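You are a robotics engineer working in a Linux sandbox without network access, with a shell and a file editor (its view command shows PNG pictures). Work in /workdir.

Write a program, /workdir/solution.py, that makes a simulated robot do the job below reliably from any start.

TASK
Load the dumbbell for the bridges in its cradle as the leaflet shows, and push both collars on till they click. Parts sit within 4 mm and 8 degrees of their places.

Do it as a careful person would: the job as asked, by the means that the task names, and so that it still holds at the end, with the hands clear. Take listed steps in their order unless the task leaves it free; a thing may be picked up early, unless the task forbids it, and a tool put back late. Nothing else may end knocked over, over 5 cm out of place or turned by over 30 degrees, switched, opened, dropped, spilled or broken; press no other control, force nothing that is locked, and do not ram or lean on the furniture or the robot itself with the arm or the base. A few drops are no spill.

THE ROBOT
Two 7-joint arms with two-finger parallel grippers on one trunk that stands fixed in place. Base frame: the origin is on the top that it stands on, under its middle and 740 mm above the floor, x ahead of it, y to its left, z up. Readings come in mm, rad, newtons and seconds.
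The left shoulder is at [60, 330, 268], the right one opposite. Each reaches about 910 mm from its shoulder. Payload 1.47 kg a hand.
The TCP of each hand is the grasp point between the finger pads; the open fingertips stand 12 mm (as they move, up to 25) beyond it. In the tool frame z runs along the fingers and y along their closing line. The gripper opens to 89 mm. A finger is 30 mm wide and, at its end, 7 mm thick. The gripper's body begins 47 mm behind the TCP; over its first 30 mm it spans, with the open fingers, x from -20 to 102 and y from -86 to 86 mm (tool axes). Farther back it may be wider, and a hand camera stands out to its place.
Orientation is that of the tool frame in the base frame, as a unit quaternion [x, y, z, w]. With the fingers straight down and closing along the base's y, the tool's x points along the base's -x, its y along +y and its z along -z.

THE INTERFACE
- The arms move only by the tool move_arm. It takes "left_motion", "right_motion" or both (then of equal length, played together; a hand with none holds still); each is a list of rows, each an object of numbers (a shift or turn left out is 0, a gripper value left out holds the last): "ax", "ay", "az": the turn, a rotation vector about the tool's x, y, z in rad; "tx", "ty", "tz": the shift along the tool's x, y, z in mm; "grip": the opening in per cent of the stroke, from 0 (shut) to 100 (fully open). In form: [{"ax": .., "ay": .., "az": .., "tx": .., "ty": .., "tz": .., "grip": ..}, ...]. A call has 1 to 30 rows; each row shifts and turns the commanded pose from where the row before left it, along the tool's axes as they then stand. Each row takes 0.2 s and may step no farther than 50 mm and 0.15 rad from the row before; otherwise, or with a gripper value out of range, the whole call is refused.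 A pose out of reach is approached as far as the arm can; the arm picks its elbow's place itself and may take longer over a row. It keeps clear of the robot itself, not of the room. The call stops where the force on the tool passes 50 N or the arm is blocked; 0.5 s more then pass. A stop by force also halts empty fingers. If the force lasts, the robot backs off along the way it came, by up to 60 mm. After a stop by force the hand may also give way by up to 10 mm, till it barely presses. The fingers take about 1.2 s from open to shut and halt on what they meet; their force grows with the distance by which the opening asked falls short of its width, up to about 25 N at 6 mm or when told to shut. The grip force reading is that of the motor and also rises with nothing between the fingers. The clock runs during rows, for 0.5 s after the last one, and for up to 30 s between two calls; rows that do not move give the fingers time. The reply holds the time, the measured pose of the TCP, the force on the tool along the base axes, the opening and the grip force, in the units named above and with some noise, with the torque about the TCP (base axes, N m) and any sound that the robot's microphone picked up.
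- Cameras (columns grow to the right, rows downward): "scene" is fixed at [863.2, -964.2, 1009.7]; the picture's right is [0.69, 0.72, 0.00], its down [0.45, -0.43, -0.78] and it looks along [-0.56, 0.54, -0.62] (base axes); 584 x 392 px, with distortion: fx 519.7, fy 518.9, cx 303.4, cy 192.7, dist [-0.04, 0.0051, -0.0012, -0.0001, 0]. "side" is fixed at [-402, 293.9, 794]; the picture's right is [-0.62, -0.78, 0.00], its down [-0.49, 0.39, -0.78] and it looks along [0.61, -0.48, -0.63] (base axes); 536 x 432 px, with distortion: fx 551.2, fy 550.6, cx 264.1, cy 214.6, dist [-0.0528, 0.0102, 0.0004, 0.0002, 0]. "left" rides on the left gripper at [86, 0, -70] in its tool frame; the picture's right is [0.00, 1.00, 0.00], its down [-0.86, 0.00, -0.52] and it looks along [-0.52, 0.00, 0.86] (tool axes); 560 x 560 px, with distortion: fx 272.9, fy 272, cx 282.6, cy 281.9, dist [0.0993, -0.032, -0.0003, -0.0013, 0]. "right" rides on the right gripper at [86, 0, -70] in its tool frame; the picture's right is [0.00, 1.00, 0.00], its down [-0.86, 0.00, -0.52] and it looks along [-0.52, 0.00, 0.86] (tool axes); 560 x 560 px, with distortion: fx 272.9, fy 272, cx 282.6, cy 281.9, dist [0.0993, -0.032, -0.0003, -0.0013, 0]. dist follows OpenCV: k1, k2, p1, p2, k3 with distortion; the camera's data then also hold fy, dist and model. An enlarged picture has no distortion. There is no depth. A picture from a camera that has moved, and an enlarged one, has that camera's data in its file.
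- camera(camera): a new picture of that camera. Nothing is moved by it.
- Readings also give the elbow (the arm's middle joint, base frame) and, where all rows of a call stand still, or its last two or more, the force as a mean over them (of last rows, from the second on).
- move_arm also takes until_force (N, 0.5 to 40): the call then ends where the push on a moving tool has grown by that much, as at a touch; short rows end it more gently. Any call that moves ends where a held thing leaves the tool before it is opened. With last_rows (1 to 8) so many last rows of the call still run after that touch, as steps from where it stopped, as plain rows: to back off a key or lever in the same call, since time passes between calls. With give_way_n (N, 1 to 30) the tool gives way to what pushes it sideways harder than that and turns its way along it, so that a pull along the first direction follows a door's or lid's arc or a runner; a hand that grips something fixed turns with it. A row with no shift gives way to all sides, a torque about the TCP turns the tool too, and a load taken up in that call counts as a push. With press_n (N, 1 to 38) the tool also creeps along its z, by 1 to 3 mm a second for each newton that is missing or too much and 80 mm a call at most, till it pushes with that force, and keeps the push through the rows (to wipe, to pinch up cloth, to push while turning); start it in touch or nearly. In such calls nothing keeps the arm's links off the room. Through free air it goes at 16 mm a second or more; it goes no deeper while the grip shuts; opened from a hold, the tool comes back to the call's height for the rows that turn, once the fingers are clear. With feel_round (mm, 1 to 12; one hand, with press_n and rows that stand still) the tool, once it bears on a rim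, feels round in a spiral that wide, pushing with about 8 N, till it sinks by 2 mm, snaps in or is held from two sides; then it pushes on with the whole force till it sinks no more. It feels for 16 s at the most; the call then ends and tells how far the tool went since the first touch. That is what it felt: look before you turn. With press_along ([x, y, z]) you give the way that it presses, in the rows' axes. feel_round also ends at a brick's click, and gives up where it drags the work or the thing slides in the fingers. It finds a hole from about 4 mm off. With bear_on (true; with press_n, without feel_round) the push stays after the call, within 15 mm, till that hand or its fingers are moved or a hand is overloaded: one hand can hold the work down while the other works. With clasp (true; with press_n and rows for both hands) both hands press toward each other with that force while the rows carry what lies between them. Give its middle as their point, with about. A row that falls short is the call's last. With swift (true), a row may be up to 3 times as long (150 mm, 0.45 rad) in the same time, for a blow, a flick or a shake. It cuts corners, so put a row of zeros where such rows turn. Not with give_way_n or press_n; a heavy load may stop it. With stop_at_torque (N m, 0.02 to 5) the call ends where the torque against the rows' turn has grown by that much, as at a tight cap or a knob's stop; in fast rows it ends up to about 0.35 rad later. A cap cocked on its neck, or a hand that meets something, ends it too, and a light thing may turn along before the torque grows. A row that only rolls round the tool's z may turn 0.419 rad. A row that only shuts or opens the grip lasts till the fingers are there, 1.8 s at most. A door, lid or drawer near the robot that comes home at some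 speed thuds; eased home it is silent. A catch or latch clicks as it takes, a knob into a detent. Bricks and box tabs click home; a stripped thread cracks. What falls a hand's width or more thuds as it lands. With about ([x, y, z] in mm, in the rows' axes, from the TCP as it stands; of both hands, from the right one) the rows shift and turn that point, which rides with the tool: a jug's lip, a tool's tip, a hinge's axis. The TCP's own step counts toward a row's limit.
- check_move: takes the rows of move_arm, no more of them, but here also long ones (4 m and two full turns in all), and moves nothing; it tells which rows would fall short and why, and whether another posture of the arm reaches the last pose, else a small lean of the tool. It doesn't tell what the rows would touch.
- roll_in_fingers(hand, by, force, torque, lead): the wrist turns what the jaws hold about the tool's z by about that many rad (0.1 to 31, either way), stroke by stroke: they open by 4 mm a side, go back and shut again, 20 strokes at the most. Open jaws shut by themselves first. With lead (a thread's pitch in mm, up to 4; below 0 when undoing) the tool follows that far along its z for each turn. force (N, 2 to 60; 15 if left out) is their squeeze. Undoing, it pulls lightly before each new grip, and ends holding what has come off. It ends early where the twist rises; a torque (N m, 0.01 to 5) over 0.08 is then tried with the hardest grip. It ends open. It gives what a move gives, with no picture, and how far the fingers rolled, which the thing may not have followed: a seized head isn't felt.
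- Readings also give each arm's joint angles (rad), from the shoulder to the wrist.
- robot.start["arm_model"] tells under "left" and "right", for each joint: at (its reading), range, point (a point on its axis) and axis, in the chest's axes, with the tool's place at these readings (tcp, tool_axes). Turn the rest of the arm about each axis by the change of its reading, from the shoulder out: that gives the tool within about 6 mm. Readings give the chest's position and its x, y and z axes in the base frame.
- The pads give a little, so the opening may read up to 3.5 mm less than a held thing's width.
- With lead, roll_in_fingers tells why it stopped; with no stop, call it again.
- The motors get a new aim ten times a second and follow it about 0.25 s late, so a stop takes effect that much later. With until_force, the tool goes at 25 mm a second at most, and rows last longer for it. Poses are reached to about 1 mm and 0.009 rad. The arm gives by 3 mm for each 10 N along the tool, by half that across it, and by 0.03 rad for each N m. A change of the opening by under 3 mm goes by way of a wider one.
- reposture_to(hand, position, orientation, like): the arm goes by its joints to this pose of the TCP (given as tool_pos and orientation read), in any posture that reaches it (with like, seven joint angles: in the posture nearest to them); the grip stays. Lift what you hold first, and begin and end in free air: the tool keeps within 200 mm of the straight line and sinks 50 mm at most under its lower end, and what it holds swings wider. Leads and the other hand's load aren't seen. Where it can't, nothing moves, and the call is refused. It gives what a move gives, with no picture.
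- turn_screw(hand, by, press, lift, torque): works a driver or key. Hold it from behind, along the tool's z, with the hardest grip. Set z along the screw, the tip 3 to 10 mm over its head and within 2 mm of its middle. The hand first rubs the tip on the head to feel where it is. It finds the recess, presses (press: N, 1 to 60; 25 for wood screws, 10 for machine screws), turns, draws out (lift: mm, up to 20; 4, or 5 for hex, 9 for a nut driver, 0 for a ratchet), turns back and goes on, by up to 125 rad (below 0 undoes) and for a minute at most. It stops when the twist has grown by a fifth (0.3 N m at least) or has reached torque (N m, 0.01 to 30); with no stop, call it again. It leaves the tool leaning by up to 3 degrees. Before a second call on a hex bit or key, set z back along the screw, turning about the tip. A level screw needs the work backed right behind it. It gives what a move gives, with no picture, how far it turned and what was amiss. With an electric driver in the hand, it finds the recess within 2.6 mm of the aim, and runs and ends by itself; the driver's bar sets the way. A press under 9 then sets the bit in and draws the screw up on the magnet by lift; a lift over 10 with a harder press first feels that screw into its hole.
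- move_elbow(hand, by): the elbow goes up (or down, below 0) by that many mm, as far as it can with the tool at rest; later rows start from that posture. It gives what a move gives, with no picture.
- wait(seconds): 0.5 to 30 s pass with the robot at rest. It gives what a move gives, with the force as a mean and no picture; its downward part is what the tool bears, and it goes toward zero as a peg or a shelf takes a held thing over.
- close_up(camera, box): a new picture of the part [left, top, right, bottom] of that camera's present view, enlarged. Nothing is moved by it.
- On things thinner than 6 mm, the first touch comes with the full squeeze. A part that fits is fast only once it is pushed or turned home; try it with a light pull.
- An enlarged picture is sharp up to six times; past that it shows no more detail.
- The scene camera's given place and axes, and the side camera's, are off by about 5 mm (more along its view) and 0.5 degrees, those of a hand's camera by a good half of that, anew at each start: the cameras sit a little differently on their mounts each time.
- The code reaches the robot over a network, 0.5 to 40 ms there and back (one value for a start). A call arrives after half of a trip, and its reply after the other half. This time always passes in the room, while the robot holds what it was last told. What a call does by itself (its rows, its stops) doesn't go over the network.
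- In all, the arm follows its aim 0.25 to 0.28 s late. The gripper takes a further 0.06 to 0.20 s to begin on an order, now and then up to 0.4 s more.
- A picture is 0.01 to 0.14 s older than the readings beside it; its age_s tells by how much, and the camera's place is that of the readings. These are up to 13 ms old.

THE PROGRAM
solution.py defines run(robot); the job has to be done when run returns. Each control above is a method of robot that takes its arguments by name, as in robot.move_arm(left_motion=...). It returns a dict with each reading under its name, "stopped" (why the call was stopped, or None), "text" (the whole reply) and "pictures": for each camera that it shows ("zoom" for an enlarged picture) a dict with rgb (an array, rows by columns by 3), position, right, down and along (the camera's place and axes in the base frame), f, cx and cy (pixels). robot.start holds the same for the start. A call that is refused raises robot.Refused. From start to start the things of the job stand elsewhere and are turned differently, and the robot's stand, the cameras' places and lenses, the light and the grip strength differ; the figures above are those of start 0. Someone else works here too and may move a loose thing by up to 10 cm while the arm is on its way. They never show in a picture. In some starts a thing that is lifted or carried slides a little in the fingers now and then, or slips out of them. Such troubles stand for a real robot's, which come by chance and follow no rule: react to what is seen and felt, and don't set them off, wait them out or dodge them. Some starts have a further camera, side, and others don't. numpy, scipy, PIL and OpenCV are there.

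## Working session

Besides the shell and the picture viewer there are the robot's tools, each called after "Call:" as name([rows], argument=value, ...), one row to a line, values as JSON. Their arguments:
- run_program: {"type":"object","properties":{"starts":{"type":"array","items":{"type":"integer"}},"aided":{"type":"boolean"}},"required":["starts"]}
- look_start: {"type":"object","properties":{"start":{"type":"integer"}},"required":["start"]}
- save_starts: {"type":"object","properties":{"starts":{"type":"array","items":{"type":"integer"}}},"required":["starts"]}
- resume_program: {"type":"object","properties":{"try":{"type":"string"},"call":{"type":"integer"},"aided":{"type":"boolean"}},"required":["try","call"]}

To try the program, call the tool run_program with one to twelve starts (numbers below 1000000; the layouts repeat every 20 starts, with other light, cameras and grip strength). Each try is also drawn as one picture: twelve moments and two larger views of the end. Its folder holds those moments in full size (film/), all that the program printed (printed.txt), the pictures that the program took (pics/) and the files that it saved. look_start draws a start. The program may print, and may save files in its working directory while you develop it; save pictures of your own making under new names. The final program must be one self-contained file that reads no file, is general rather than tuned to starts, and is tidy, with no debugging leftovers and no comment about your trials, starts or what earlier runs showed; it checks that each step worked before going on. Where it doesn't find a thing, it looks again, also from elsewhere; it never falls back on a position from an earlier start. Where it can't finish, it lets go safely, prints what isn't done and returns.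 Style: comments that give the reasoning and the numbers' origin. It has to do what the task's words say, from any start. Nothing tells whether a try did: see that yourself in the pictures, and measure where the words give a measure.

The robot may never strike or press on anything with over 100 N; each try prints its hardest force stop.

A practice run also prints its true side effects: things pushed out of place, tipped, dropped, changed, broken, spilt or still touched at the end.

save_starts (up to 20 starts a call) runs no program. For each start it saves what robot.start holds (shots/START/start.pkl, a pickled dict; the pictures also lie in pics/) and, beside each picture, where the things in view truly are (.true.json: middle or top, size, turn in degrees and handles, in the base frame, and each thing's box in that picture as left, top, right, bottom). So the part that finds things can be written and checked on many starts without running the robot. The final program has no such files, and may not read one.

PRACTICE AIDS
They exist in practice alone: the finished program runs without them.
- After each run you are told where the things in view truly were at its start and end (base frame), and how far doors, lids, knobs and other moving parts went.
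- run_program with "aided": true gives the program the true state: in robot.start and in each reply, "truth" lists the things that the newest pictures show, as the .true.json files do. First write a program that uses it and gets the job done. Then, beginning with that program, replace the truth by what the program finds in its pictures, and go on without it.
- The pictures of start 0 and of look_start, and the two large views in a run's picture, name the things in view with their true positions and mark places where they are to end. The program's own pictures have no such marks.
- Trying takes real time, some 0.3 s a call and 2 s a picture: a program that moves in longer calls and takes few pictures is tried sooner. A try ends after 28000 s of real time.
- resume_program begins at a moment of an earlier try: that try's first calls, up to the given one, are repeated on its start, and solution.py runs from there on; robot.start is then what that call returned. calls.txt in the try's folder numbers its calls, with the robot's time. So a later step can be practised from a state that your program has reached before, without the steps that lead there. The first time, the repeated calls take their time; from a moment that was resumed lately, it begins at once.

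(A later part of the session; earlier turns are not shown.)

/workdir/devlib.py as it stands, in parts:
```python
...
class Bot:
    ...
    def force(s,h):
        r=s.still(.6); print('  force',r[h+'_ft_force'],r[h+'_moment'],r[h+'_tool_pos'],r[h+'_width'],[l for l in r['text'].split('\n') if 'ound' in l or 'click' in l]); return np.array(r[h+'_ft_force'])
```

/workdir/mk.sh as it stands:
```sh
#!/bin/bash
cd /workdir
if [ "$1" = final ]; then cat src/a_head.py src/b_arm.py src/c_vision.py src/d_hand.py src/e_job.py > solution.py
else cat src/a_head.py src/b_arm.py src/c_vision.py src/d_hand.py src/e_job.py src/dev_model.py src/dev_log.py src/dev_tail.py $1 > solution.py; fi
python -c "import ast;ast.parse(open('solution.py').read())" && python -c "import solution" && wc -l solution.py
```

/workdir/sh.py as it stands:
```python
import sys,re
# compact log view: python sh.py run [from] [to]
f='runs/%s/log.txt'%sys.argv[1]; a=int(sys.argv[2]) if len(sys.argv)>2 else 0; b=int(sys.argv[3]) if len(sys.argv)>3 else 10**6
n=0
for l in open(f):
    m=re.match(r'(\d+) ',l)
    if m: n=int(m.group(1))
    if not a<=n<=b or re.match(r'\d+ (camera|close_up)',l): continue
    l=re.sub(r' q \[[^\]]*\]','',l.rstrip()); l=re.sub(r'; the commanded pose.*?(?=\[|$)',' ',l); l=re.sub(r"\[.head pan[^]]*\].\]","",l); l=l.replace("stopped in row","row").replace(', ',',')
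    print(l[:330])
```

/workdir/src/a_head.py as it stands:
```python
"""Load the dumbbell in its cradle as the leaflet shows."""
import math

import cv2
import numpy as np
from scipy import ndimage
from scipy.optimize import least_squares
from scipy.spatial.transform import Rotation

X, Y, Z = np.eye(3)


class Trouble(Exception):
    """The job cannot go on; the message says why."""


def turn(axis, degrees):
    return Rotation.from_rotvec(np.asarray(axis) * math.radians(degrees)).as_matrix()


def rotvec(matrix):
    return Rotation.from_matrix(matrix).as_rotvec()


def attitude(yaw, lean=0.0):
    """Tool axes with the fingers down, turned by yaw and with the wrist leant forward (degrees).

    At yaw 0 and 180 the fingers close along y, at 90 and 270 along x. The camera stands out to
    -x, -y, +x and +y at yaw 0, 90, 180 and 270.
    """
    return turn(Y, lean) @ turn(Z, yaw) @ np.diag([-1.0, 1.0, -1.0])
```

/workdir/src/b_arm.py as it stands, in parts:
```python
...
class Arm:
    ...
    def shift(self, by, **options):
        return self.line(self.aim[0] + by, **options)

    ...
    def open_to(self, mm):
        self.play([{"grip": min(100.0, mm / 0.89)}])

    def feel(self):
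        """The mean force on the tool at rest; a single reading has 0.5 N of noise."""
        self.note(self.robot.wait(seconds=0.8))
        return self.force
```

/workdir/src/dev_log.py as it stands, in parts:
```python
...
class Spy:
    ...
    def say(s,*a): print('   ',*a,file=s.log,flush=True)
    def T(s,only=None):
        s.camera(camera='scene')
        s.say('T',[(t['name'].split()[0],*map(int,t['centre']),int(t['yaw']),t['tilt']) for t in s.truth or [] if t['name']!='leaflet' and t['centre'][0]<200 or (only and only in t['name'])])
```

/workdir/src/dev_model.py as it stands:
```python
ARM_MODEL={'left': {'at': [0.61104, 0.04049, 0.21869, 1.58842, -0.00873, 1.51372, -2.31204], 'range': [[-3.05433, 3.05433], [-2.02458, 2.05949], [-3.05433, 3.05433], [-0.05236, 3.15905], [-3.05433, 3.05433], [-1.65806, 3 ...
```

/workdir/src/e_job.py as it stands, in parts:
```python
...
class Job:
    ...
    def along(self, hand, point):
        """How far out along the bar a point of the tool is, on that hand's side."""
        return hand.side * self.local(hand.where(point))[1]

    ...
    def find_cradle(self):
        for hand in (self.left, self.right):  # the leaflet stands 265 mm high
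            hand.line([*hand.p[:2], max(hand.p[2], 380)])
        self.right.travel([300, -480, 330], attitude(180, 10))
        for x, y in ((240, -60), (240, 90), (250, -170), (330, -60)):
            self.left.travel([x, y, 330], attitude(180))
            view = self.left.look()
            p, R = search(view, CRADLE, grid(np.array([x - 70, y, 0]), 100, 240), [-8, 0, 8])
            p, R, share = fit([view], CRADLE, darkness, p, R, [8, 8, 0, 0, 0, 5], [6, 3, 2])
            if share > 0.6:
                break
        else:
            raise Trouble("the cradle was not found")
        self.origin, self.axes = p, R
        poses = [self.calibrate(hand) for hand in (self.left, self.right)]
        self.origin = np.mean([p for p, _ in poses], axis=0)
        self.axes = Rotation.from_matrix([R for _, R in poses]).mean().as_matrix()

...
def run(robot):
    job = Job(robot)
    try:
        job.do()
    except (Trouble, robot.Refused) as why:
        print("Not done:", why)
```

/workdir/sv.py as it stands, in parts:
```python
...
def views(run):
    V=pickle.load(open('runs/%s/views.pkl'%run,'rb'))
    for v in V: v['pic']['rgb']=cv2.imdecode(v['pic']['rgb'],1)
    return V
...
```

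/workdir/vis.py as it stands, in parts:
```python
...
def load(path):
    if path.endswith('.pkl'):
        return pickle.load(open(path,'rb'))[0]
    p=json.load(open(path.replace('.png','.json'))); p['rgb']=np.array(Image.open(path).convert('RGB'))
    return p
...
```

```bash
cd /workdir && python sh.py 016_start17 | tail -62; cat runs/016_start17/printed.txt | tail
```

```text
265 388s move r [133.4,-213.6,71.6] F [-0.8,-0.3,0.1] M [0.0,-0.04,0.04] w 34.2 W346 row 13 (right hand): UNTIL 
266 388s move r [132.9,-221.9,71.6] F [-0.4,0.3,-0.6] M [0.01,0.04,0.02] w 34.2 W346
267 390s move r [195.4,-223.4,138.1] F [0.4,0.5,-0.4] M [0.02,0.01,0.02] w 34.2 W346
268 392s repo r [247.7,-286.3,199.0] F [0.0,-1.1,-0.4] M [0.0,0.02,-0.02] w 34.2 W346
269 394s repo r [299.0,-350.8,260.1] F [-0.4,0.3,-0.3] M [0.0,0.0,0.0] w 34.2 W346
270 395s move r [299.0,-350.6,260.1] F [0.3,0.1,-0.4] M [-0.01,-0.03,-0.03] w 55.8 W346
271 396s repo r [299.0,-350.6,260.0] F [-0.4,-0.1,0.2] M [0.02,-0.02,0.01] w 55.8 W346
272 397s wait r [299.0,-350.6,260.0] F [0.2,-0.4,-0.3] M [-0.04,0.01,-0.02] w 55.8 W346
274 399s repo r [270.8,-390.4,192.1] F [-0.3,0.7,0.0] M [-0.01,0.02,-0.01] w 55.8 W346
275 401s repo r [243.4,-429.7,122.8] F [-0.5,-0.2,-0.9] M [-0.01,0.01,0.0] w 55.8 W346
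276 402s wait r [243.4,-429.6,122.9] F [-0.8,0.7,-0.1] M [0.01,-0.01,0.01] w 55.8 W346
    FIT find_part v32 [ 243.16 -424.04   36.71] moved [-0.32  1.51 -0.29] rot [ 0.    0.   -0.02] share 0.84 [('lock',[243.0,-424.0,37.0])]
278 403s move r [243.6,-428.3,87.1] F [0.0,0.1,-1.0] M [-0.03,0.01,-0.03] w 55.8 W346
279 405s move r [242.5,-427.1,48.8] F [1.2,-0.1,0.7] M [0.02,0.0,0.0] w 55.8 W346
280 407s move r [243.2,-427.6,49.1] F [-0.3,0.2,0.7] M [-0.05,-0.03,-0.02] w 43.4 W346
      changed [('lock',242,-424,64,1,90)]
281 408s move r [242.3,-427.7,76.2] F [-0.5,-0.6,0.1] M [0.02,0.0,0.0] w 43.4 W346
      changed [('lock',222,-252,63,179,90)]
282 412s move r [225.6,-254.9,74.8] F [0.3,-0.7,0.1] M [0.02,-0.02,-0.03] w 43.4 W346
      changed [('lock',132,-249,62,180,90)]
283 414s move r [139.7,-252.4,71.6] F [-0.3,0.0,-0.4] M [-0.01,-0.03,-0.03] w 43.4 W346  ["right hand out of reach,approached as far as the arm can: row 10 (row 10: the arm would meet the robot's body; short by 7.0 mm and 0.035 rad)"]
284 416s wait r [139.4,-252.5,71.6] F [0.1,0.2,0.6] M [-0.02,0.0,0.04] w 43.4 W346
    FIT part_in_hand v33 [ 131.94 -249.28   62.69] moved [ 0.36 -0.43  0.44] rot [ 0.    0.   -0.08] share 0.54 [('lock',[132.0,-249.0,62.0])]
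      changed [('lock',132,-247,63,180,90)]
286 416s move r [139.3,-250.0,72.4] F [0.6,-0.8,0.2] M [0.02,-0.03,0.03] w 43.4 W346
      changed [('lock',128,-247,62,180,90)]
287 417s move r [135.4,-250.0,71.3] F [-0.1,-0.3,-0.8] M [0.04,0.0,-0.02] w 43.4 W346
      changed [('lock',126,-247,61,180,90)]
288 418s move r [134.0,-250.3,70.0] F [0.8,0.1,-0.5] M [-0.06,0.02,0.01] w 43.4 W346
289 419s move r [134.1,-250.3,70.1] F [-0.3,-0.2,0.1] M [-0.03,0.0,0.01] w 43.4 W346
290 420s wait r [134.1,-250.3,70.1] F [-0.3,-0.3,-0.4] M [0.03,0.01,0.0] w 43.4 W346
      changed [('lock',125,-242,61,180,90)]
291 421s move r [133.2,-245.4,69.9] F [-0.8,-0.6,-0.3] M [0.02,-0.01,0.02] w 43.4 W346 row 4 (right hand): UNTIL 
292 423s wait r [133.2,-245.3,70.0] F [-1.4,-1.3,0.4] M [0.06,0.01,0.03] w 43.4 W346
      changed [('lock',125,-218,61,180,90)]
293 425s move r [132.7,-221.4,70.1] F [-0.2,-0.3,0.7] M [-0.02,-0.02,0.07] w 43.4 W346
294 426s wait r [132.7,-221.5,70.1] F [-0.1,0.2,0.9] M [-0.02,0.0,0.0] w 43.4 W346
295 428s wait r [132.7,-221.6,70.1] F [-0.5,-0.1,-0.5] M [-0.01,-0.02,0.05] w 43.4 W346
      changed [('lock',125,-209,61,-180,90)]
296 430s move r [132.8,-212.2,70.4] F [-1.9,-6.4,1.5] M [0.06,0.01,-0.02] w 43.4 W346  ['heard: snap']
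297 431s wait r [132.8,-212.1,70.4] F [-1.8,-6.3,1.8] M [0.03,0.03,0.02] w 43.4 W346
      changed [('dumbbell',125,-100,62,-179,90),('large',124,-29,60,-180,90),('large',124,-18,60,-180,90),('small',124,-8,61,-179,90),('large',125,-170,61,-179,90),('large',125,-181,61,-179,90),('small',125,-191,61,-179,90),('lock',126,-208,61,-180,90)]
298 432s move r [133.6,-210.9,70.6] F [-1.3,-9.1,2.2] M [0.06,0.05,0.06] w 43.4 W346  ['heard: pop']
299 433s wait r [133.6,-210.9,70.6] F [-0.4,-8.8,1.5] M [0.04,0.02,0.09] w 43.4 W346
300 434s move r [133.7,-210.9,70.6] F [-1.1,-6.5,2.0] M [0.06,0.06,0.06] w 43.4 W346
      changed [('small',126,-191,61,-180,90),('lock',125,-215,61,-180,90)]
301 436s move r [133.3,-217.9,70.2] F [-0.4,0.5,-1.4] M [0.0,0.02,-0.02] w 43.4 W346
      changed [('lock',125,-214,61,-180,90)]
302 437s wait r [133.2,-217.7,70.2] F [0.1,-0.3,0.1] M [0.02,0.02,0.01] w 43.4 W346
      changed [('lock',126,-208,61,-180,90)]
303 439s move r [133.4,-210.8,70.5] F [0.4,-2.9,-0.9] M [0.0,0.0,0.05] w 43.4 W346
304 440s wait r [133.4,-210.8,70.5] F [0.3,-3.7,0.7] M [-0.01,-0.02,0.05] w 43.4 W346
305 441s move r [133.4,-210.8,70.5] F [-0.9,-3.8,0.6] M [0.02,0.06,0.01] w 43.4 W346
      changed [('lock',126,-215,61,-180,90)]
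306 442s move r [134.2,-218.0,70.3] F [-2.0,-0.1,0.3] M [0.01,0.01,0.02] w 43.4 W346
307 444s wait r [134.4,-217.9,70.5] F [-2.0,-0.7,0.6] M [0.01,0.06,0.04] w 43.4 W346
      changed [('lock',126,-208,61,-180,90)]
308 445s move r [134.3,-211.5,70.3] F [-0.3,-3.9,-0.1] M [-0.03,-0.03,0.08] w 43.4 W346
309 447s wait r [134.2,-211.5,70.2] F [-0.6,-3.0,-0.3] M [-0.04,0.01,0.02] w 43.4 W346
310 447s move r [134.2,-211.7,70.2] F [-0.4,-1.9,0.5] M [-0.02,0.03,0.03] w 43.4 W346
      changed [('large',126,-181,61,-179,90),('lock',126,-216,61,-180,90)]
311 449s move r [133.8,-219.4,70.1] F [-0.4,0.6,-0.9] M [-0.05,-0.01,0.01] w 43.4 W346
Not done: the collar does not click
calls 311 maxW 379
```

```bash
cd /workdir && tail -20 runs/016_start17/calls.txt | cut -c1-400; grep -l "pop" runs/*/log.txt; grep -h -B3 -A8 "heard: snap" runs/015_start8/log.txt runs/015_start9/log.txt runs/015_start12/log.txt runs/014_start1/log.txt | sed -e 's/ q \[[^]]*\]//' | cut -c1-230
```

```text
292 422.7 s wait
293 424.9 s move_arm
294 426.2 s wait
295 427.5 s wait
296 429.7 s move_arm
297 431.0 s wait
298 431.9 s move_arm
299 433.3 s wait
300 434.0 s move_arm
301 435.7 s move_arm
302 437.1 s wait
303 438.6 s move_arm
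304 439.9 s wait
305 440.6 s move_arm
306 442.4 s move_arm
307 443.7 s wait
308 445.2 s move_arm
309 446.6 s wait
310 447.3 s move_arm
311 449.0 s move_arm
runs/016_start17/log.txt
274 407s wait r [131.8, -126.5, 76.1] F [-1.9, -2.0, -2.8] M [-0.04, 0.01, 0.04] w 42.9 W335  
275 408s wait r [131.9, -126.5, 76.1] F [-2.1, 0.5, -3.8] M [-0.05, -0.01, 0.04] w 42.9 W335  
      changed [('lock', 125, -109, 62, -180, 90)]
276 410s move r [131.5, -114.6, 75.7] F [0.9, -2.0, -5.9] M [-0.07, 0.02, 0.04] w 42.9 W335  ['heard: snap']
      changed [('large', 125, -72, 61, -180, 90), ('large', 125, -83, 61, -180, 90)]
277 411s wait r [131.5, -114.6, 75.7] F [0.3, -3.1, -6.7] M [-0.05, -0.01, 0.12] w 42.9 W335  
278 412s move r [131.5, -114.6, 75.7] F [-2.1, 0.8, -7.3] M [-0.06, 0.05, 0.16] w 42.9 W335  
279 413s move r [131.7, -114.6, 75.7] F [-0.3, -0.5, -5.2] M [-0.02, 0.02, 0.04] w 42.9 W335 stopped in row 3 (right hand): UNTIL; the commanded pose now lies on the row's line, as far along as the tool  
      changed [('large', 125, -72, 60, -180, 90), ('large', 125, -83, 60, -180, 90)]
280 415s move r [131.7, -114.6, 75.7] F [-0.3, 0.1, -0.8] M [-0.01, -0.02, -0.03] w 55.5 W335  
281 417s move r [178.7, -114.7, 177.2] F [0.6, -0.3, -0.1] M [-0.04, 0.02, 0.0] w 55.5 W335  
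282 419s repo r [238.4, -182.3, 218.9] F [-0.5, -0.2, 0.3] M [0.04, -0.03, 0.01] w 55.5 W335  
--
      changed [('lock', 125, 107, 62, -1, 90)]
310 457s wait l [132.1, 113.6, 76.9] F [1.0, 2.9, -3.0] M [0.04, 0.01, -0.04] w 42.7 W358  
      changed [('large', 125, 69, 61, 180, 90), ('large', 125, 80, 61, 180, 90), ('small', 125, 90, 61, 180, 90)]
311 458s move l [132.1, 112.5, 76.0] F [-0.5, 2.6, -5.0] M [0.06, 0.04, -0.08] w 42.7 W357  ['heard: snap']
      changed [('large', 125, 69, 60, 180, 90), ('large', 125, 80, 60, 180, 90), ('lock', 125, 106, 62, 0, 90)]
312 459s wait l [132.2, 112.4, 75.9] F [-0.1, 3.3, -4.2] M [0.04, 0.01, -0.03] w 42.7 W357  
      changed [('large', 125, 69, 61, 180, 90), ('large', 125, 80, 61, 180, 90), ('large', 124, -72, 60, 180, 90)]
313 460s move l [131.8, 112.4, 75.9] F [1.2, 0.3, -7.4] M [0.07, 0.01, -0.01] w 42.7 W357  
      changed [('large', 126, 70, 61, 180, 90), ('large', 126, 81, 61, 180, 90), ('small', 126, 91, 61, 179, 90), ('large', 124, -71, 60, 180, 90), ('large', 124, -82, 60, 180, 90), ('small', 124, -92, 61, 1, 90), ('lock', 126, 10
314 461s move l [132.5, 112.7, 75.9] F [0.4, 0.9, -4.0] M [0.02, 0.03, -0.07] w 42.7 W357 stopped in row 3 (left hand): UNTIL; the commanded pose now lies on the row's line, as far along as the tool g 
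      changed [('large', 126, 70, 60, 180, 90), ('large', 126, 81, 60, 180, 90), ('small', 126, 91, 60, 180, 90)]
315 462s move l [132.6, 112.7, 75.8] F [-0.6, -0.2, 1.0] M [-0.01, 0.0, -0.01] w 56.0 W357  
--
      changed [('lock', 125, -159, 62, -179, 90)]
349 504s wait r [131.9, -165.6, 76.3] F [1.1, -3.7, -6.7] M [-0.05, -0.05, 0.05] w 42.7 W346  
      changed [('large', 125, -132, 61, -180, 90)]
350 505s move r [131.9, -164.5, 75.8] F [0.6, -3.8, -4.7] M [-0.04, -0.04, 0.02] w 42.7 W346  ['heard: snap']
351 506s wait r [131.9, -164.5, 75.8] F [0.3, -4.2, -5.8] M [-0.07, 0.02, 0.01] w 42.7 W346  
352 507s move r [131.9, -164.5, 75.8] F [0.6, -3.5, -5.0] M [-0.11, 0.04, 0.0] w 42.7 W346  
      changed [('large', 125, -132, 60, -180, 90)]
353 508s move r [132.0, -164.5, 75.8] F [1.4, -1.2, -3.3] M [-0.05, 0.04, 0.04] w 42.7 W346 stopped in row 2 (right hand): UNTIL; the commanded pose now lies on the row's line, as far along as the tool  
354 510s move r [132.1, -164.5, 75.8] F [-0.6, 0.4, -0.7] M [0.0, 0.0, 0.03] w 55.4 W346  
355 512s move r [179.5, -164.7, 177.0] F [0.2, 0.3, -0.4] M [-0.01, 0.0, 0.0] w 55.4 W346  
356 514s repo r [239.4, -232.1, 218.9] F [0.1, 1.2, 0.0] M [-0.01, 0.02, 0.0] w 55.4 W346  
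357 516s repo r [301.2, -299.6, 259.9] F [-0.3, -0.2, -0.4] M [-0.01, 0.0, 0.02] w 55.4 W346  
--
386 554s move l [131.6, 62.2, 75.7] F [0.0, 2.4, -0.1] M [0.0, -0.01, -0.02] w 42.5 W333  
387 555s wait l [131.7, 62.2, 75.7] F [-0.3, 2.2, -1.0] M [0.01, 0.01, -0.03] w 42.5 W333  
      changed [('lock', 125, 57, 62, 0, 90)]
388 556s move l [131.4, 61.1, 75.4] F [-0.8, 3.7, -2.5] M [0.03, 0.02, 0.0] w 42.5 W332  ['heard: snap']
389 557s wait l [131.4, 61.1, 75.4] F [-1.5, 3.6, -2.1] M [0.02, 0.01, -0.06] w 42.5 W332  
390 558s move l [131.4, 61.1, 75.4] F [-3.0, 0.3, -3.1] M [0.07, 0.05, -0.07] w 42.5 W332  
391 559s move l [131.4, 61.1, 75.4] F [0.0, 0.5, -0.1] M [0.03, 0.06, -0.05] w 42.5 W332 stopped in row 3 (left hand): UNTIL; the commanded pose now lies on the row's line, as far along as the tool g 
392 560s move l [132.5, 60.9, 76.7] F [0.2, -0.2, 0.3] M [0.02, 0.0, 0.01] w 55.5 W333  
393 562s move l [177.9, 60.9, 175.4] F [-0.5, -0.7, 0.3] M [0.04, 0.01, 0.0] w 55.5 W356  
394 565s repo l [239.3, 131.1, 217.6] F [0.4, -1.0, 0.8] M [0.0, -0.01, 0.03] w 55.5 W341  
395 566s repo l [299.2, 200.7, 260.7] F [-0.8, -0.4, -0.2] M [0.03, -0.03, 0.01] w 55.5 W346  
--
299 436s move r [131.1, -162.6, 75.8] F [-4.1, -0.6, -1.8] M [0.01, 0.03, 0.04] w 42.6 W347  
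300 438s wait r [131.2, -162.5, 75.8] F [-3.1, -0.8, -3.7] M [-0.05, 0.03, 0.03] w 42.6 W347  
      changed [('small', 125, -140, 61, -180, 90), ('lock', 125, -156, 62, -180, 90)]
301 438s move r [131.1, -161.2, 75.3] F [-3.1, -2.1, -1.9] M [-0.01, 0.03, 0.02] w 42.6 W347  ['heard: snap']
      changed [('large', 125, -130, 60, -179, 90)]
302 440s wait r [131.2, -161.2, 75.3] F [-2.8, -2.9, -2.9] M [-0.04, 0.04, 0.04] w 42.6 W347  
303 441s move r [131.2, -161.2, 75.3] F [-3.4, -1.3, -3.1] M [-0.04, 0.02, 0.03] w 42.6 W347  
      changed [('large', 125, -119, 60, -179, 90)]
304 442s move r [131.5, -161.3, 75.3] F [0.5, -0.4, -4.8] M [-0.05, -0.03, 0.11] w 42.6 W347 stopped in row 3 (right hand): UNTIL; the commanded pose now lies on the row's line, as far along as the tool  
305 443s move r [131.5, -161.5, 76.3] F [0.5, 0.0, -0.5] M [0.02, 0.02, 0.0] w 56.0 W347  
306 445s move r [178.4, -161.1, 175.9] F [0.4, -0.2, 0.1] M [0.01, 0.0, 0.0] w 56.0 W347  
307 447s repo r [239.1, -230.3, 217.5] F [0.5, -0.1, -0.1] M [0.0, 0.03, 0.03] w 56.0 W347  
--
335 485s wait l [132.2, 65.3, 75.5] F [-0.8, 2.0, -1.0] M [0.02, 0.02, -0.04] w 42.6 W333  
336 486s move l [132.2, 65.3, 75.5] F [-1.8, 2.6, -1.1] M [0.01, 0.03, -0.04] w 42.6 W333  
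337 487s wait l [132.2, 65.2, 75.5] F [0.0, 1.4, -0.9] M [0.05, 0.0, -0.02] w 42.6 W333  
338 488s move l [132.0, 64.1, 75.2] F [-1.9, 0.1, -2.4] M [0.07, 0.0, -0.07] w 42.6 W333  ['heard: snap']
      changed [('lock', 126, 59, 62, 0, 90)]
339 489s wait l [132.0, 64.0, 75.1] F [-1.7, -0.5, -0.6] M [0.02, -0.02, -0.07] w 42.6 W333  
340 490s move l [132.0, 64.0, 75.1] F [-1.6, -0.8, -0.7] M [0.03, 0.06, -0.1] w 42.6 W333  
341 491s move l [131.9, 64.0, 75.2] F [0.9, -0.7, -3.2] M [0.02, -0.02, -0.11] w 42.6 W333 stopped in row 4 (left hand): UNTIL; the commanded pose now lies on the row's line, as far along as the tool g 
342 492s move l [132.8, 64.0, 77.1] F [0.1, -0.2, 0.0] M [-0.01, 0.02, -0.02] w 56.0 W334  
343 494s move l [180.1, 64.3, 178.7] F [0.2, -0.6, -0.1] M [0.03, 0.01, -0.03] w 56.0 W357  
344 497s repo l [239.6, 132.1, 218.4] F [-0.1, -0.6, -0.3] M [0.01, -0.01, 0.04] w 56.0 W342  
345 499s repo l [300.4, 200.7, 260.0] F [-0.7, -0.1, -0.4] M [0.03, -0.02, 0.03] w 56.0 W346  
--
      changed [('large', 125, -133, 60, -180, 90), ('small', 125, -143, 61, -180, 90)]
285 422s wait r [131.8, -175.2, 75.9] F [-3.0, -0.6, -1.7] M [-0.01, 0.03, 0.0] w 42.7 W346  
      changed [('dumbbell', 124, -50, 62, 180, 90), ('large', 124, 20, 60, 180, 90), ('large', 124, 31, 60, 180, 90), ('small', 124, 41, 60, 180, 90), ('large', 124, -121, 60, 180, 90), ('large', 124, -132, 60, 180, 90), ('small',
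286 424s move r [130.6, -163.0, 75.2] F [1.5, -10.8, -0.7] M [0.0, -0.02, -0.07] w 42.7 W346  ['heard: snap']
287 426s wait r [130.6, -163.0, 75.2] F [1.3, -9.6, 0.0] M [-0.07, -0.01, -0.1] w 42.7 W346  
      changed [('large', 124, -121, 61, -180, 90), ('large', 124, -132, 61, -180, 90), ('lock', 125, -158, 62, -180, 90)]
288 427s move r [131.0, -163.1, 75.2] F [2.1, 0.5, -4.1] M [-0.08, 0.02, 0.01] w 42.7 W346 stopped in row 5 (right hand): UNTIL; the commanded pose now lies on the row's line, as far along as the tool  
289 428s wait r [131.0, -163.1, 75.2] F [1.3, 1.1, -4.6] M [-0.03, 0.03, 0.01] w 42.7 W346  
      changed [('large', 124, -121, 60, -180, 90), ('large', 124, -132, 60, -180, 90), ('small', 125, -142, 61, -180, 90)]
290 430s move r [131.0, -163.1, 75.1] F [1.3, -0.7, -0.2] M [-0.02, 0.01, -0.03] w 55.8 W346  
291 432s move r [178.4, -162.5, 176.5] F [-0.3, -0.4, -0.6] M [-0.03, 0.03, -0.03] w 55.8 W346  
292 434s repo r [238.5, -231.4, 217.4] F [-1.1, -0.2, 0.4] M [0.0, -0.01, 0.01] w 55.8 W346  
--
316 466s move l [130.4, 75.3, 75.5] F [0.4, -0.2, 0.1] M [-0.01, 0.03, 0.0] w 42.9 W338  
317 468s wait l [130.5, 75.5, 75.5] F [0.0, -0.4, -0.3] M [-0.02, -0.04, 0.02] w 42.9 W338  
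      changed [('small', 124, -142, 61, -180, 90), ('lock', 124, 57, 62, 0, 90)]
318 470s move l [130.7, 64.1, 75.7] F [-1.2, 9.7, 3.2] M [-0.06, -0.02, 0.08] w 42.9 W333  ['heard: snap']
319 471s wait l [130.8, 64.1, 75.7] F [-0.2, 8.7, 4.1] M [0.02, 0.01, -0.05] w 42.9 W333  
      changed [('lock', 124, -158, 62, -180, 90)]
320 473s move l [130.8, 64.2, 75.7] F [-0.1, 0.1, -0.5] M [0.07, 0.07, 0.03] w 42.9 W334 stopped in row 5 (left hand): UNTIL; the commanded pose now lies on the row's line, as far along as the tool g 
321 474s wait l [130.8, 64.2, 75.7] F [0.7, 0.6, 0.0] M [0.06, 0.0, 0.01] w 42.9 W334  
322 476s move l [130.8, 64.2, 75.6] F [0.4, 0.2, 0.6] M [0.03, -0.02, 0.03] w 55.6 W334  
323 478s move l [177.5, 64.7, 176.6] F [0.0, 0.0, 0.0] M [-0.02, -0.01, -0.01] w 55.6 W358  
324 480s repo l [238.4, 132.1, 217.6] F [0.4, -0.2, -0.2] M [-0.01, 0.01, 0.01] w 55.6 W342  
325 482s repo l [299.8, 200.3, 260.3] F [0.0, -0.1, -0.3] M [0.01, 0.0, -0.02] w 55.6 W347  
```

View /workdir/runs/016_start17/film.png

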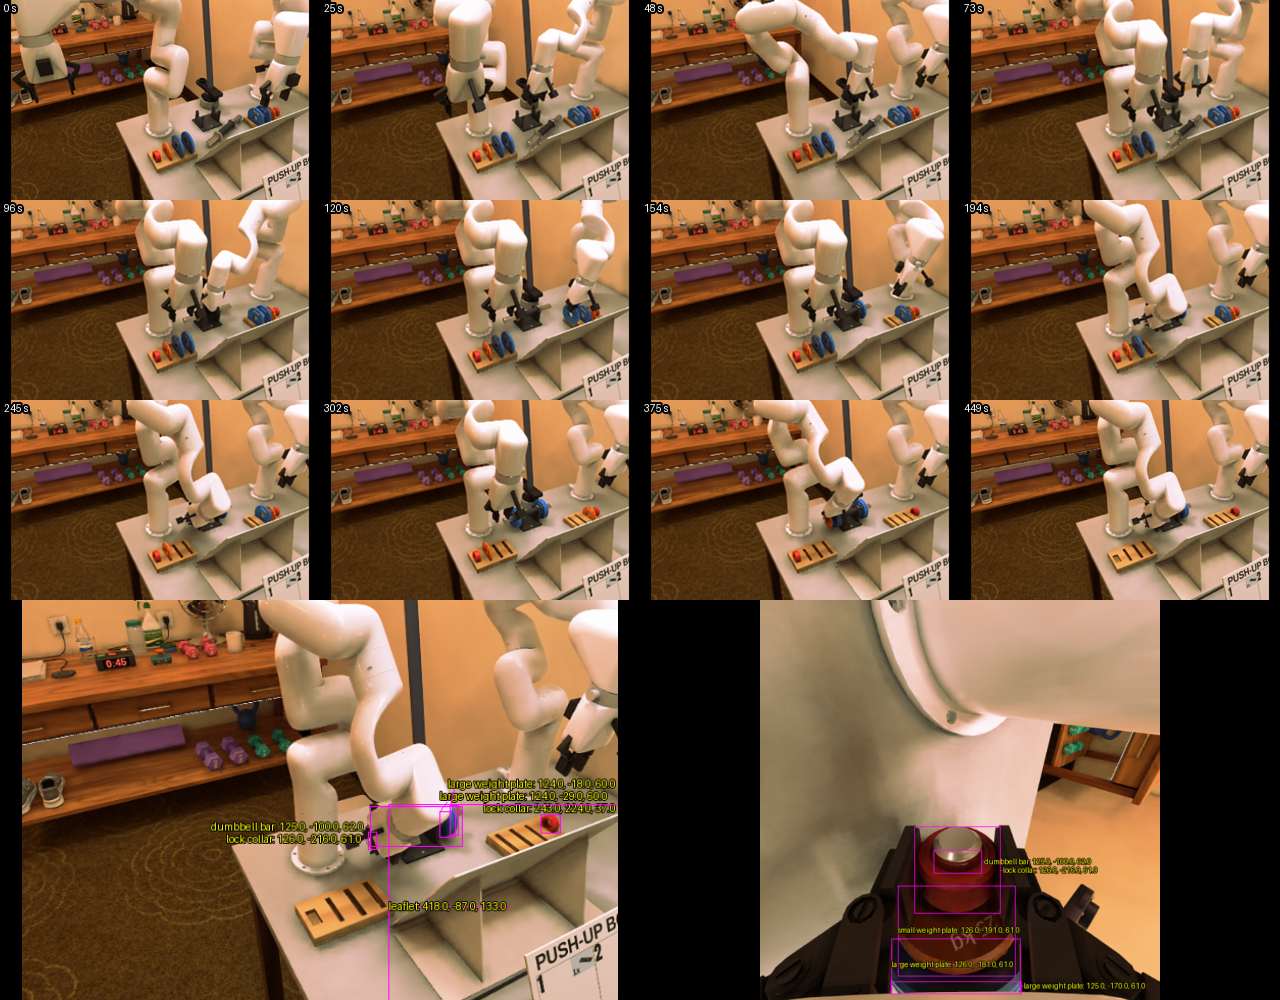

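```bash
cd /workdir && for r in 013_start0 015_start0 016_start0 016_start7 015_start8; do echo == $r; cat runs/$r/printed.txt | head -12; grep -n -B3 -A2 "left the\|leaves\|slipp\|thud" runs/$r/log.txt | sed -e 's/ q \[[^]]*\]//' | cut -c1-260; done
```

```text
== 013_start0
== 015_start0
right hand: it slipped out of the fingers; trying again
right hand: it slipped out of the fingers; trying again
right hand: the collar does not stand where it seemed to; trying again
right hand: the collar does not stand where it seemed to; trying again
right hand: the collar does not stand where it seemed to; trying again
Not done: no success in 4 attempts
calls 366 maxW 379
443-      changed [('lock', 224, -252, 65, -179, 90)]
444-330 455s move r [227.7, -255.9, 79.9] F [0.0, -0.1, 0.4] M [-0.01, 0.0, 0.02] w 42.9 W347  
445-      changed [('lock', 189, -194, 10, -53, 0)]
446:331 457s move r [181.0, -254.6, 75.8] F [0.7, -0.2, -0.4] M [-0.01, -0.03, 0.01] w 0.0 W347 stopped in row 7 (right hand): the held thing left the tool; the commanded pose is now the measured one 
447-332 458s move r [181.0, -254.6, 75.8] F [0.4, -0.3, 0.3] M [0.01, -0.03, -0.03] w 30.0 W347  
448-333 460s move r [224.9, -255.2, 154.6] F [0.1, 0.2, -1.1] M [-0.02, 0.0, -0.02] w 30.0 W347  
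== 016_start0
right hand: it slipped out of the fingers; trying again
right hand: the fingers met something beside the large plate; trying again
left hand: it slipped out of the fingers; trying again
left hand: no small plate was found; trying again
left hand: no small plate was found; trying again
left hand: no small plate was found; trying again
Not done: no success in 4 attempts
calls 291 maxW 380
144-      changed [('large', 248, -246, 80, 179, 90)]
145-114 168s move r [248.1, -246.1, 128.4] F [0.8, 0.2, -5.2] M [0.0, -0.01, 0.03] w 10.9 W346  
146-      changed [('large', 294, -247, 48, -180, 90), ('leaflet', 420, -132, 133, -89, 0)]
147:115 170s move r [199.4, -247.6, 118.3] F [0.3, 0.4, -0.3] M [-0.02, 0.02, 0.0] w 0.0 W346 stopped in row 7 (right hand): the held thing left the tool; the commanded pose is now the measured one 
148-116 171s move r [199.4, -247.6, 118.2] F [-1.0, -0.1, -0.5] M [0.01, 0.05, 0.0] w 30.2 W346  
149-117 173s move r [230.4, -247.0, 203.4] F [0.0, 0.2, -0.3] M [0.01, -0.02, -0.01] w 30.2 W346  
--
328-      changed [('small', 246, 49, 74, 169, 91)]
329-251 352s move l [246.0, 48.8, 117.8] F [-0.2, -0.3, -1.6] M [-0.01, 0.04, 0.02] w 8.8 W328  
330-      changed [('small', 154, 48, 38, 0, 90)]
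331:252 355s move l [129.8, 45.7, 106.5] F [0.4, -0.1, -0.3] M [0.0, 0.0, -0.03] w 0.2 W341 stopped in row 12 (left hand): the held thing left the tool; the commanded pose is now the measured one 
332-253 356s move l [129.9, 45.6, 106.5] F [0.6, -0.1, 0.0] M [-0.02, -0.03, 0.01] w 30.0 W341  
333-254 358s move l [157.7, 45.9, 193.6] F [-0.6, 0.2, -1.3] M [0.0, 0.0, 0.0] w 30.0 W365  
== 016_start7
left hand: it slipped out of the fingers; trying again
left hand: the bar was not found; trying again
left hand: the bar was not found; trying again
left hand: the bar was not found; trying again
Not done: no success in 4 attempts
calls 105 maxW 378
== 015_start8
calls 318 maxW 404
```

```bash
cd /workdir && cat > res.py <<'EOF'
# python res.py RUN body.py : dev build that resumes with the calibration of RUN and runs body(job, spy)
import sys,pickle,subprocess,numpy as np
from scipy.spatial.transform import Rotation
V=pickle.load(open('runs/%s/views.pkl'%sys.argv[1],'rb'))
mount={};white={};poses=[]
for v in V:
    mount[v['hand']]=list(map(float,v['mount']))
    if v.get('white') is not None: white[v['hand']]=list(map(float,v['white']))
    if v.get('who')=='calibrate': poses.append((v['p'],v['R']))
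origin=np.mean([p for p,_ in poses],axis=0).tolist(); axes=Rotation.from_matrix([R for _,R in poses]).mean().as_matrix().tolist()
open('tmp/res_tail.py','w').write('''
STATE=%r
def _run(spy):
    r=spy.r
    start=dict(r.wait(seconds=0.5)); start['arm_model']=ARM_MODEL
    start['pictures']={n:r.camera(camera=n)['pictures'][n] for n in ('left','right')}
    spy.start=start
    job=Job(spy); job.origin=np.array(STATE['origin']); job.axes=np.array(STATE['axes'])
    for h in (job.left,job.right):
        h.mount=np.array(STATE['mount'].get(h.name,[0]*6)); h.white=np.array(STATE['white'].get(h.name,[140,140,140.]))
    try: body(job,spy)
    except (Trouble,Again,spy.Refused) as why: print('Not done:',repr(why))
'''%dict(origin=origin,axes=axes,mount=mount,white=white)+open(sys.argv[2]).read())
subprocess.run(['./mk.sh','tmp/res_tail.py'])
print(origin)
EOF
cat > tmp/b1.py <<'EOF'
def body(job,spy):
    h=job.right; out=-Y
    held=h.R.T@(np.array([126,-208,61.])-h.p)
    for back in (11,18,32):
        h.shift(back*out,step=3); spy.say('back',back,job.along(h,held))
        h.shift(-(job.along(h,held)-111)*out,step=2,touch=15)
        snap=False
        for i in range(6):
            h.shift(-1*out,step=1)
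            if 'heard' in h.text: snap=True;break
            if h.feel()@out>6: break
        if snap: break
    if snap:
        for i in range(8):
            h.shift(0.7*out); spy.say(h.feel())
            if 'pop' in h.text: break
EOF
python res.py 016_start17 tmp/b1.py
```

```text
855 solution.py
[124.56051327581086, -99.96584544399701, 0.0]
```

Call:
resume_program(try="016_start17", call=300, aided=true)

```text
start 17: the program ran to its end; ended at 480 s after 41 calls; force stops 0; side effects: bell plate right is still touched; bell collar right is still touched; picture: runs/017_start17/film.png
truly, at the start (base frame, mm): dumbbell bar middle [221.0, -67.0, 20.0], turned -161.0 degrees; large weight plate middle [248.0, 86.0, 53.0], turned 180.0 degrees; large weight plate middle [248.0, 132.0, 53.0], turned 180.0 degrees; small weight plate middle [247.0, 178.0, 43.0], turned 180.0 degrees; large weight plate middle [247.0, -286.0, 53.0], turned 180.0 degrees; large weight plate middle [247.0, -332.0, 53.0], turned 180.0 degrees; small weight plate middle [243.0, -378.0, 43.0], turned 0.0 degrees; lock collar middle [243.0, 224.0, 37.0], turned 180.0 degrees; lock collar middle [243.0, -424.0, 37.0], turned 0.0 degrees; leaflet middle [418.0, -87.0, 133.0], turned -91.0 degrees; leaflet middle [671.0, -100.0, 133.0], turned 90.0 degrees
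truly, at the end (base frame, mm): dumbbell bar middle [125.0, -99.0, 62.0], turned -179.0 degrees; large weight plate middle [124.0, -29.0, 60.0], turned -180.0 degrees; large weight plate middle [124.0, -18.0, 60.0], turned -180.0 degrees; small weight plate middle [124.0, -8.0, 60.0], turned -179.0 degrees; large weight plate middle [125.0, -170.0, 61.0], turned -179.0 degrees; large weight plate middle [125.0, -181.0, 61.0], turned -179.0 degrees; small weight plate middle [126.0, -191.0, 61.0], turned -179.0 degrees; lock collar middle [243.0, 224.0, 37.0], turned 180.0 degrees; lock collar middle [126.0, -207.0, 61.0], turned -179.0 degrees; leaflet middle [418.0, -87.0, 133.0], turned -91.0 degrees
calls 38 maxW 347
```

```bash
cd /workdir && python sh.py 017_start17
```

```text
      changed [('small',126,-191,61,-179,90),('lock',126,-217,61,-180,90)]
1 436s move r [133.9,-220.3,70.5] F [0.6,-0.5,-0.5] M [0.0,0.03,-0.03] w 43.9 W346
    back 11 117.58190031360859
      changed [('lock',126,-210,61,-180,90)]
2 438s move r [134.2,-213.4,70.5] F [-0.8,-0.5,-0.5] M [0.01,0.0,0.02] w 43.9 W346
      changed [('lock',126,-209,61,-180,90)]
3 438s move r [133.6,-212.4,70.3] F [0.9,0.1,-0.9] M [-0.03,0.04,0.01] w 43.9 W346
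      changed [('lock',126,-210,61,-180,90)]
4 440s wait r [133.7,-212.7,70.3] F [0.0,0.4,-0.4] M [0.01,0.0,0.02] w 43.9 W346
      changed [('lock',126,-209,61,-180,90)]
5 441s move r [134.2,-211.8,70.4] F [-0.1,1.1,-1.0] M [0.01,0.0,0.02] w 43.9 W346
6 442s wait r [134.3,-211.8,70.5] F [-1.3,-0.2,1.3] M [0.01,-0.02,0.0] w 43.9 W346
      changed [('lock',126,-208,61,-180,90)]
7 443s move r [133.6,-210.8,70.5] F [0.7,-1.5,0.7] M [0.0,-0.01,0.03] w 43.9 W346
8 444s wait r [133.6,-210.8,70.4] F [-0.8,-1.6,0.0] M [-0.03,0.04,0.04] w 43.9 W346
9 445s move r [133.6,-210.8,70.4] F [-1.0,-1.3,0.7] M [0.01,0.04,0.03] w 43.9 W346
10 446s wait r [133.6,-210.8,70.4] F [-0.8,-1.7,0.0] M [0.01,0.03,0.05] w 43.9 W346
11 447s move r [133.6,-210.7,70.4] F [-1.2,-3.6,0.9] M [0.06,-0.02,0.03] w 43.9 W346
12 448s wait r [133.6,-210.7,70.4] F [0.0,-4.0,1.3] M [0.04,-0.03,0.01] w 43.9 W346
13 449s move r [133.5,-210.7,70.4] F [1.0,-9.0,0.4] M [0.05,0.01,0.05] w 43.9 W346
      changed [('lock',126,-207,61,-180,90)]
14 450s wait r [133.5,-210.6,70.4] F [1.6,-8.9,1.7] M [0.03,0.01,-0.02] w 43.9 W346
      changed [('lock',126,-223,62,-180,90)]
15 452s move r [133.3,-226.5,70.8] F [-0.5,0.4,-0.2] M [-0.05,-0.05,0.05] w 43.9 W346
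    back 18 123.78278747113443
      changed [('lock',126,-210,61,-180,90)]
16 454s move r [134.1,-213.2,70.1] F [-0.6,-0.2,0.6] M [0.04,-0.03,-0.04] w 43.9 W346
      changed [('lock',126,-209,61,-180,90)]
17 454s move r [133.7,-212.0,70.3] F [0.1,-0.2,-0.3] M [0.03,-0.01,0.0] w 43.9 W346
18 456s wait r [133.8,-212.1,70.3] F [-0.3,-0.8,0.3] M [0.01,0.0,-0.03] w 43.9 W346
      changed [('lock',126,-208,61,-179,90)]
19 457s move r [134.0,-211.5,70.3] F [-0.7,-2.3,0.3] M [-0.01,-0.04,0.02] w 43.9 W346
20 458s wait r [134.0,-211.5,70.3] F [-1.4,-0.8,-0.3] M [0.02,0.01,0.02] w 43.9 W346
      changed [('lock',126,-207,61,-179,90)]
21 459s move r [133.8,-210.8,70.4] F [0.5,-2.9,1.3] M [-0.02,0.02,0.07] w 43.9 W346
22 460s wait r [133.7,-210.8,70.4] F [0.4,-4.0,1.3] M [-0.01,0.01,0.08] w 43.9 W346
23 461s move r [133.7,-210.8,70.4] F [1.3,-5.9,0.8] M [0.03,-0.01,0.09] w 43.9 W346
      changed [('dumbbell',125,-99,62,-179,90)]
24 462s wait r [133.7,-210.8,70.4] F [0.5,-5.9,0.7] M [0.07,-0.02,0.07] w 43.9 W346
25 463s move r [133.7,-210.8,70.4] F [1.0,-9.2,1.2] M [0.1,-0.01,0.06] w 43.9 W346
26 464s wait r [133.7,-210.7,70.4] F [0.9,-9.4,1.1] M [0.02,0.02,0.04] w 43.9 W346
      changed [('lock',126,-238,61,-180,90)]
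27 467s move r [133.9,-241.0,70.6] F [0.4,0.2,0.6] M [0.03,0.03,0.03] w 43.9 W346
    back 32 138.26531317205817
      changed [('lock',126,-211,61,-179,90)]
28 470s move r [133.5,-213.9,70.1] F [0.0,-0.5,0.2] M [0.03,0.01,-0.03] w 43.9 W346
      changed [('lock',126,-209,62,-179,90)]
29 471s move r [134.0,-212.7,70.9] F [0.2,0.3,-0.7] M [-0.01,0.02,0.01] w 43.9 W346
      changed [('lock',126,-210,62,-179,90)]
30 472s wait r [134.0,-212.7,70.8] F [-0.5,-0.3,-0.4] M [-0.02,0.02,0.02] w 43.9 W346
      changed [('lock',126,-208,62,-179,90)]
31 473s move r [133.6,-211.7,70.9] F [0.2,-1.4,-0.4] M [0.0,-0.01,-0.01] w 43.9 W346
32 474s wait r [133.7,-211.7,70.9] F [-0.6,-1.1,0.0] M [0.0,0.04,0.01] w 43.9 W346
      changed [('lock',126,-208,61,-179,90)]
33 475s move r [133.7,-211.4,70.8] F [-0.3,-3.3,-1.0] M [0.0,0.0,-0.01] w 43.9 W346
      changed [('small',124,-8,60,-179,90)]
34 476s wait r [133.8,-211.4,70.7] F [0.8,-1.5,-0.3] M [-0.05,-0.01,0.02] w 43.9 W346
      changed [('lock',126,-207,61,-179,90)]
35 477s move r [133.5,-210.6,70.6] F [0.2,-4.4,0.9] M [0.0,0.01,0.02] w 43.9 W346
36 478s wait r [133.5,-210.6,70.6] F [0.2,-3.6,1.1] M [0.02,-0.01,0.06] w 43.9 W346
37 479s move r [133.5,-210.6,70.6] F [0.4,-8.6,1.1] M [-0.02,0.02,0.04] w 43.9 W346
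38 480s wait r [133.5,-210.5,70.6] F [1.9,-7.8,0.9] M [-0.05,0.0,0.07] w 43.9 W346
```

```bash
cd /workdir && cat > tmp/b1.py <<'EOF'
def body(job,spy):
    h=job.right; out=-Y
    h.open_to(54)
    h.shift(4*out); h.open_to(0)
    for i in range(8):
        h.shift(-0.7*out,step=1); spy.say(h.feel())
        if 'heard' in h.text or h.force@out>8: break
    for i in range(16):
        h.shift(0.5*out); t=h.text; spy.say(h.feel())
        if 'pop' in t+h.text: break
    for i in range(16):
        h.shift(-0.7*out); t=h.text; spy.say(h.feel())
        if 'snap' in t+h.text or h.force@out>8: break
EOF
python res.py 016_start17 tmp/b1.py
```

```text
852 solution.py
[124.56051327581086, -99.96584544399701, 0.0]
```

Call:
resume_program(try="016_start17", call=300, aided=true)

```text
start 17: the program ran to its end; ended at 480 s after 46 calls; force stops 0; side effects: bell collar right is still touched; picture: runs/018_start17/film.png
truly, at the start (base frame, mm): dumbbell bar middle [221.0, -67.0, 20.0], turned -161.0 degrees; large weight plate middle [248.0, 86.0, 53.0], turned 180.0 degrees; large weight plate middle [248.0, 132.0, 53.0], turned 180.0 degrees; small weight plate middle [247.0, 178.0, 43.0], turned 180.0 degrees; large weight plate middle [247.0, -286.0, 53.0], turned 180.0 degrees; large weight plate middle [247.0, -332.0, 53.0], turned 180.0 degrees; small weight plate middle [243.0, -378.0, 43.0], turned 0.0 degrees; lock collar middle [243.0, 224.0, 37.0], turned 180.0 degrees; lock collar middle [243.0, -424.0, 37.0], turned 0.0 degrees; leaflet middle [418.0, -87.0, 133.0], turned -91.0 degrees; leaflet middle [671.0, -100.0, 133.0], turned 90.0 degrees
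truly, at the end (base frame, mm): dumbbell bar middle [125.0, -99.0, 62.0], turned -180.0 degrees; large weight plate middle [124.0, -29.0, 60.0], turned -180.0 degrees; large weight plate middle [124.0, -18.0, 60.0], turned -180.0 degrees; small weight plate middle [124.0, -8.0, 60.0], turned -180.0 degrees; large weight plate middle [125.0, -170.0, 61.0], turned -180.0 degrees; large weight plate middle [125.0, -181.0, 61.0], turned -180.0 degrees; small weight plate middle [126.0, -191.0, 61.0], turned -180.0 degrees; lock collar middle [243.0, 224.0, 37.0], turned 180.0 degrees; lock collar middle [125.0, -207.0, 62.0], turned -179.0 degrees; leaflet middle [418.0, -87.0, 133.0], turned -91.0 degrees
calls 43 maxW 347
```

```bash
cd /workdir && python sh.py 018_start17 | grep -v "^    \["
```

```text
      changed [('small',126,-191,61,-180,90),('lock',125,-207,61,-179,90)]
1 437s move r [134.2,-210.7,70.6] F [-0.1,0.0,-0.4] M [-0.01,-0.03,0.04] w 54.2 W346
2 437s move r [133.7,-213.4,70.5] F [-0.6,-0.1,0.1] M [0.0,0.01,0.04] w 54.2 W346
3 439s move r [133.7,-213.4,70.4] F [-0.5,-0.7,0.8] M [-0.01,0.0,-0.02] w 43.8 W346
      changed [('lock',126,-207,61,-179,90)]
4 440s move r [134.2,-212.5,70.3] F [0.8,-0.5,0.2] M [0.01,0.01,0.01] w 43.8 W346
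5 441s wait r [134.2,-212.5,70.3] F [-0.2,0.4,1.0] M [0.01,0.03,0.0] w 43.8 W346
6 442s move r [134.2,-212.5,70.3] F [-0.5,0.5,1.0] M [0.03,-0.02,0.0] w 43.8 W346
7 443s wait r [134.2,-212.5,70.3] F [-0.5,1.1,0.1] M [-0.02,0.01,0.0] w 43.8 W346
8 444s move r [134.2,-212.5,70.3] F [0.1,0.1,0.6] M [-0.01,-0.01,0.04] w 43.8 W346
9 445s wait r [134.2,-212.5,70.3] F [-0.9,-0.2,1.8] M [0.01,0.0,-0.01] w 43.8 W346
      changed [('lock',126,-206,61,-179,90)]
10 446s move r [134.1,-212.4,70.4] F [0.7,-5.5,1.6] M [0.03,0.0,-0.01] w 43.8 W346  ['heard: snap']
11 448s wait r [134.1,-212.4,70.4] F [0.4,-5.4,0.7] M [0.01,-0.01,0.04] w 43.8 W346
12 448s move r [134.1,-212.4,70.4] F [2.3,-4.8,0.4] M [0.0,0.05,0.0] w 43.8 W346
      changed [('small',125,-191,61,-180,90)]
13 450s wait r [134.0,-212.4,70.4] F [2.2,-5.3,1.3] M [0.0,0.02,0.0] w 43.8 W346
14 450s move r [134.0,-212.3,70.4] F [2.7,-8.1,0.6] M [0.02,-0.03,0.03] w 43.8 W346
15 452s wait r [134.0,-212.3,70.4] F [1.8,-9.4,1.2] M [0.02,0.0,0.01] w 43.8 W346
      changed [('lock',125,-206,61,-179,90)]
16 452s move r [134.0,-212.3,70.4] F [2.4,-8.2,0.1] M [0.05,0.02,0.04] w 43.8 W346
      changed [('dumbbell',125,-99,62,-180,90)]
17 454s wait r [134.0,-212.2,70.4] F [1.9,-7.5,1.3] M [0.0,0.04,0.06] w 43.8 W346
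18 454s move r [133.9,-212.2,70.4] F [1.6,-7.5,0.4] M [-0.03,0.0,0.02] w 43.8 W346
19 456s wait r [133.9,-212.2,70.4] F [1.8,-7.9,1.2] M [-0.03,0.02,0.02] w 43.9 W346
      changed [('dumbbell',124,-99,62,-180,90)]
20 456s move r [133.8,-212.3,70.5] F [2.0,-6.5,0.4] M [-0.1,0.05,0.0] w 43.9 W346
21 458s wait r [133.8,-212.3,70.4] F [2.2,-6.6,0.5] M [-0.06,0.02,0.03] w 43.9 W346
22 458s move r [133.7,-212.3,70.4] F [1.9,-5.7,1.0] M [-0.09,0.04,0.03] w 43.9 W346
23 460s wait r [133.7,-212.2,70.4] F [1.8,-4.8,0.8] M [-0.09,0.07,-0.02] w 43.9 W346
      changed [('lock',125,-207,61,-180,90)]
24 460s move r [133.7,-212.6,70.6] F [-1.3,-3.7,5.4] M [-0.05,0.1,-0.02] w 43.9 W346
      changed [('dumbbell',125,-99,62,-180,90)]
25 462s wait r [133.8,-212.6,70.6] F [-0.4,-3.4,5.6] M [-0.07,0.07,0.0] w 43.9 W346
26 463s move r [133.8,-212.6,70.6] F [-1.7,-3.7,4.7] M [-0.08,0.05,0.03] w 43.9 W346
27 464s wait r [133.8,-212.6,70.6] F [-1.1,-3.7,5.6] M [-0.05,0.05,0.02] w 43.9 W346
      changed [('lock',125,-207,62,-180,90)]
28 465s move r [133.7,-212.8,70.9] F [-0.6,-2.3,5.2] M [-0.07,0.05,0.01] w 43.9 W346
29 466s wait r [133.7,-212.8,70.9] F [-0.2,-1.8,5.7] M [-0.08,0.06,-0.02] w 43.9 W346
30 467s move r [133.7,-212.8,70.9] F [-0.9,-0.9,4.8] M [-0.09,0.06,0.01] w 43.9 W346
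31 468s wait r [133.7,-212.8,70.9] F [-0.7,-0.8,4.4] M [-0.07,0.01,-0.06] w 43.9 W346
32 469s move r [133.7,-212.8,70.9] F [-0.5,0.0,3.4] M [-0.08,0.0,-0.05] w 43.9 W346
33 470s wait r [133.8,-212.8,70.9] F [-0.9,-0.5,4.4] M [-0.08,-0.01,-0.05] w 43.9 W346
34 471s move r [133.8,-212.8,70.9] F [-0.4,2.6,2.8] M [-0.11,-0.03,-0.07] w 43.9 W346
35 472s wait r [133.8,-212.9,70.9] F [-1.1,2.8,3.6] M [-0.13,0.01,-0.02] w 43.9 W346
      changed [('small',124,-8,60,-180,90),('lock',125,-209,61,-180,90)]
36 473s move r [133.7,-215.0,70.4] F [-0.3,-0.5,0.8] M [-0.01,0.01,0.0] w 43.9 W346  ['heard: pop']
37 474s wait r [133.7,-214.7,70.4] F [0.6,-0.7,0.5] M [0.02,0.02,0.01] w 43.9 W346
38 475s move r [133.7,-214.7,70.4] F [-0.2,-1.3,0.5] M [0.01,-0.02,0.03] w 43.9 W346
39 476s wait r [133.7,-214.7,70.4] F [-0.7,0.3,1.3] M [0.0,-0.05,0.01] w 43.9 W346
      changed [('lock',126,-208,61,-179,90)]
40 477s move r [133.9,-214.0,70.3] F [-0.8,-1.4,1.1] M [0.0,0.01,0.0] w 43.9 W346
41 478s wait r [133.9,-213.9,70.3] F [-0.6,-2.6,0.4] M [-0.02,0.02,-0.01] w 43.9 W346
      changed [('lock',125,-207,62,-180,90)]
42 479s move r [133.7,-213.1,71.3] F [-0.2,-2.9,2.6] M [-0.01,0.03,0.0] w 43.9 W346  ['heard: snap']
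      changed [('small',126,-191,61,-180,90)]
43 480s wait r [133.7,-213.1,71.3] F [-0.6,-2.6,3.3] M [-0.06,0.02,-0.05] w 43.9 W346
```

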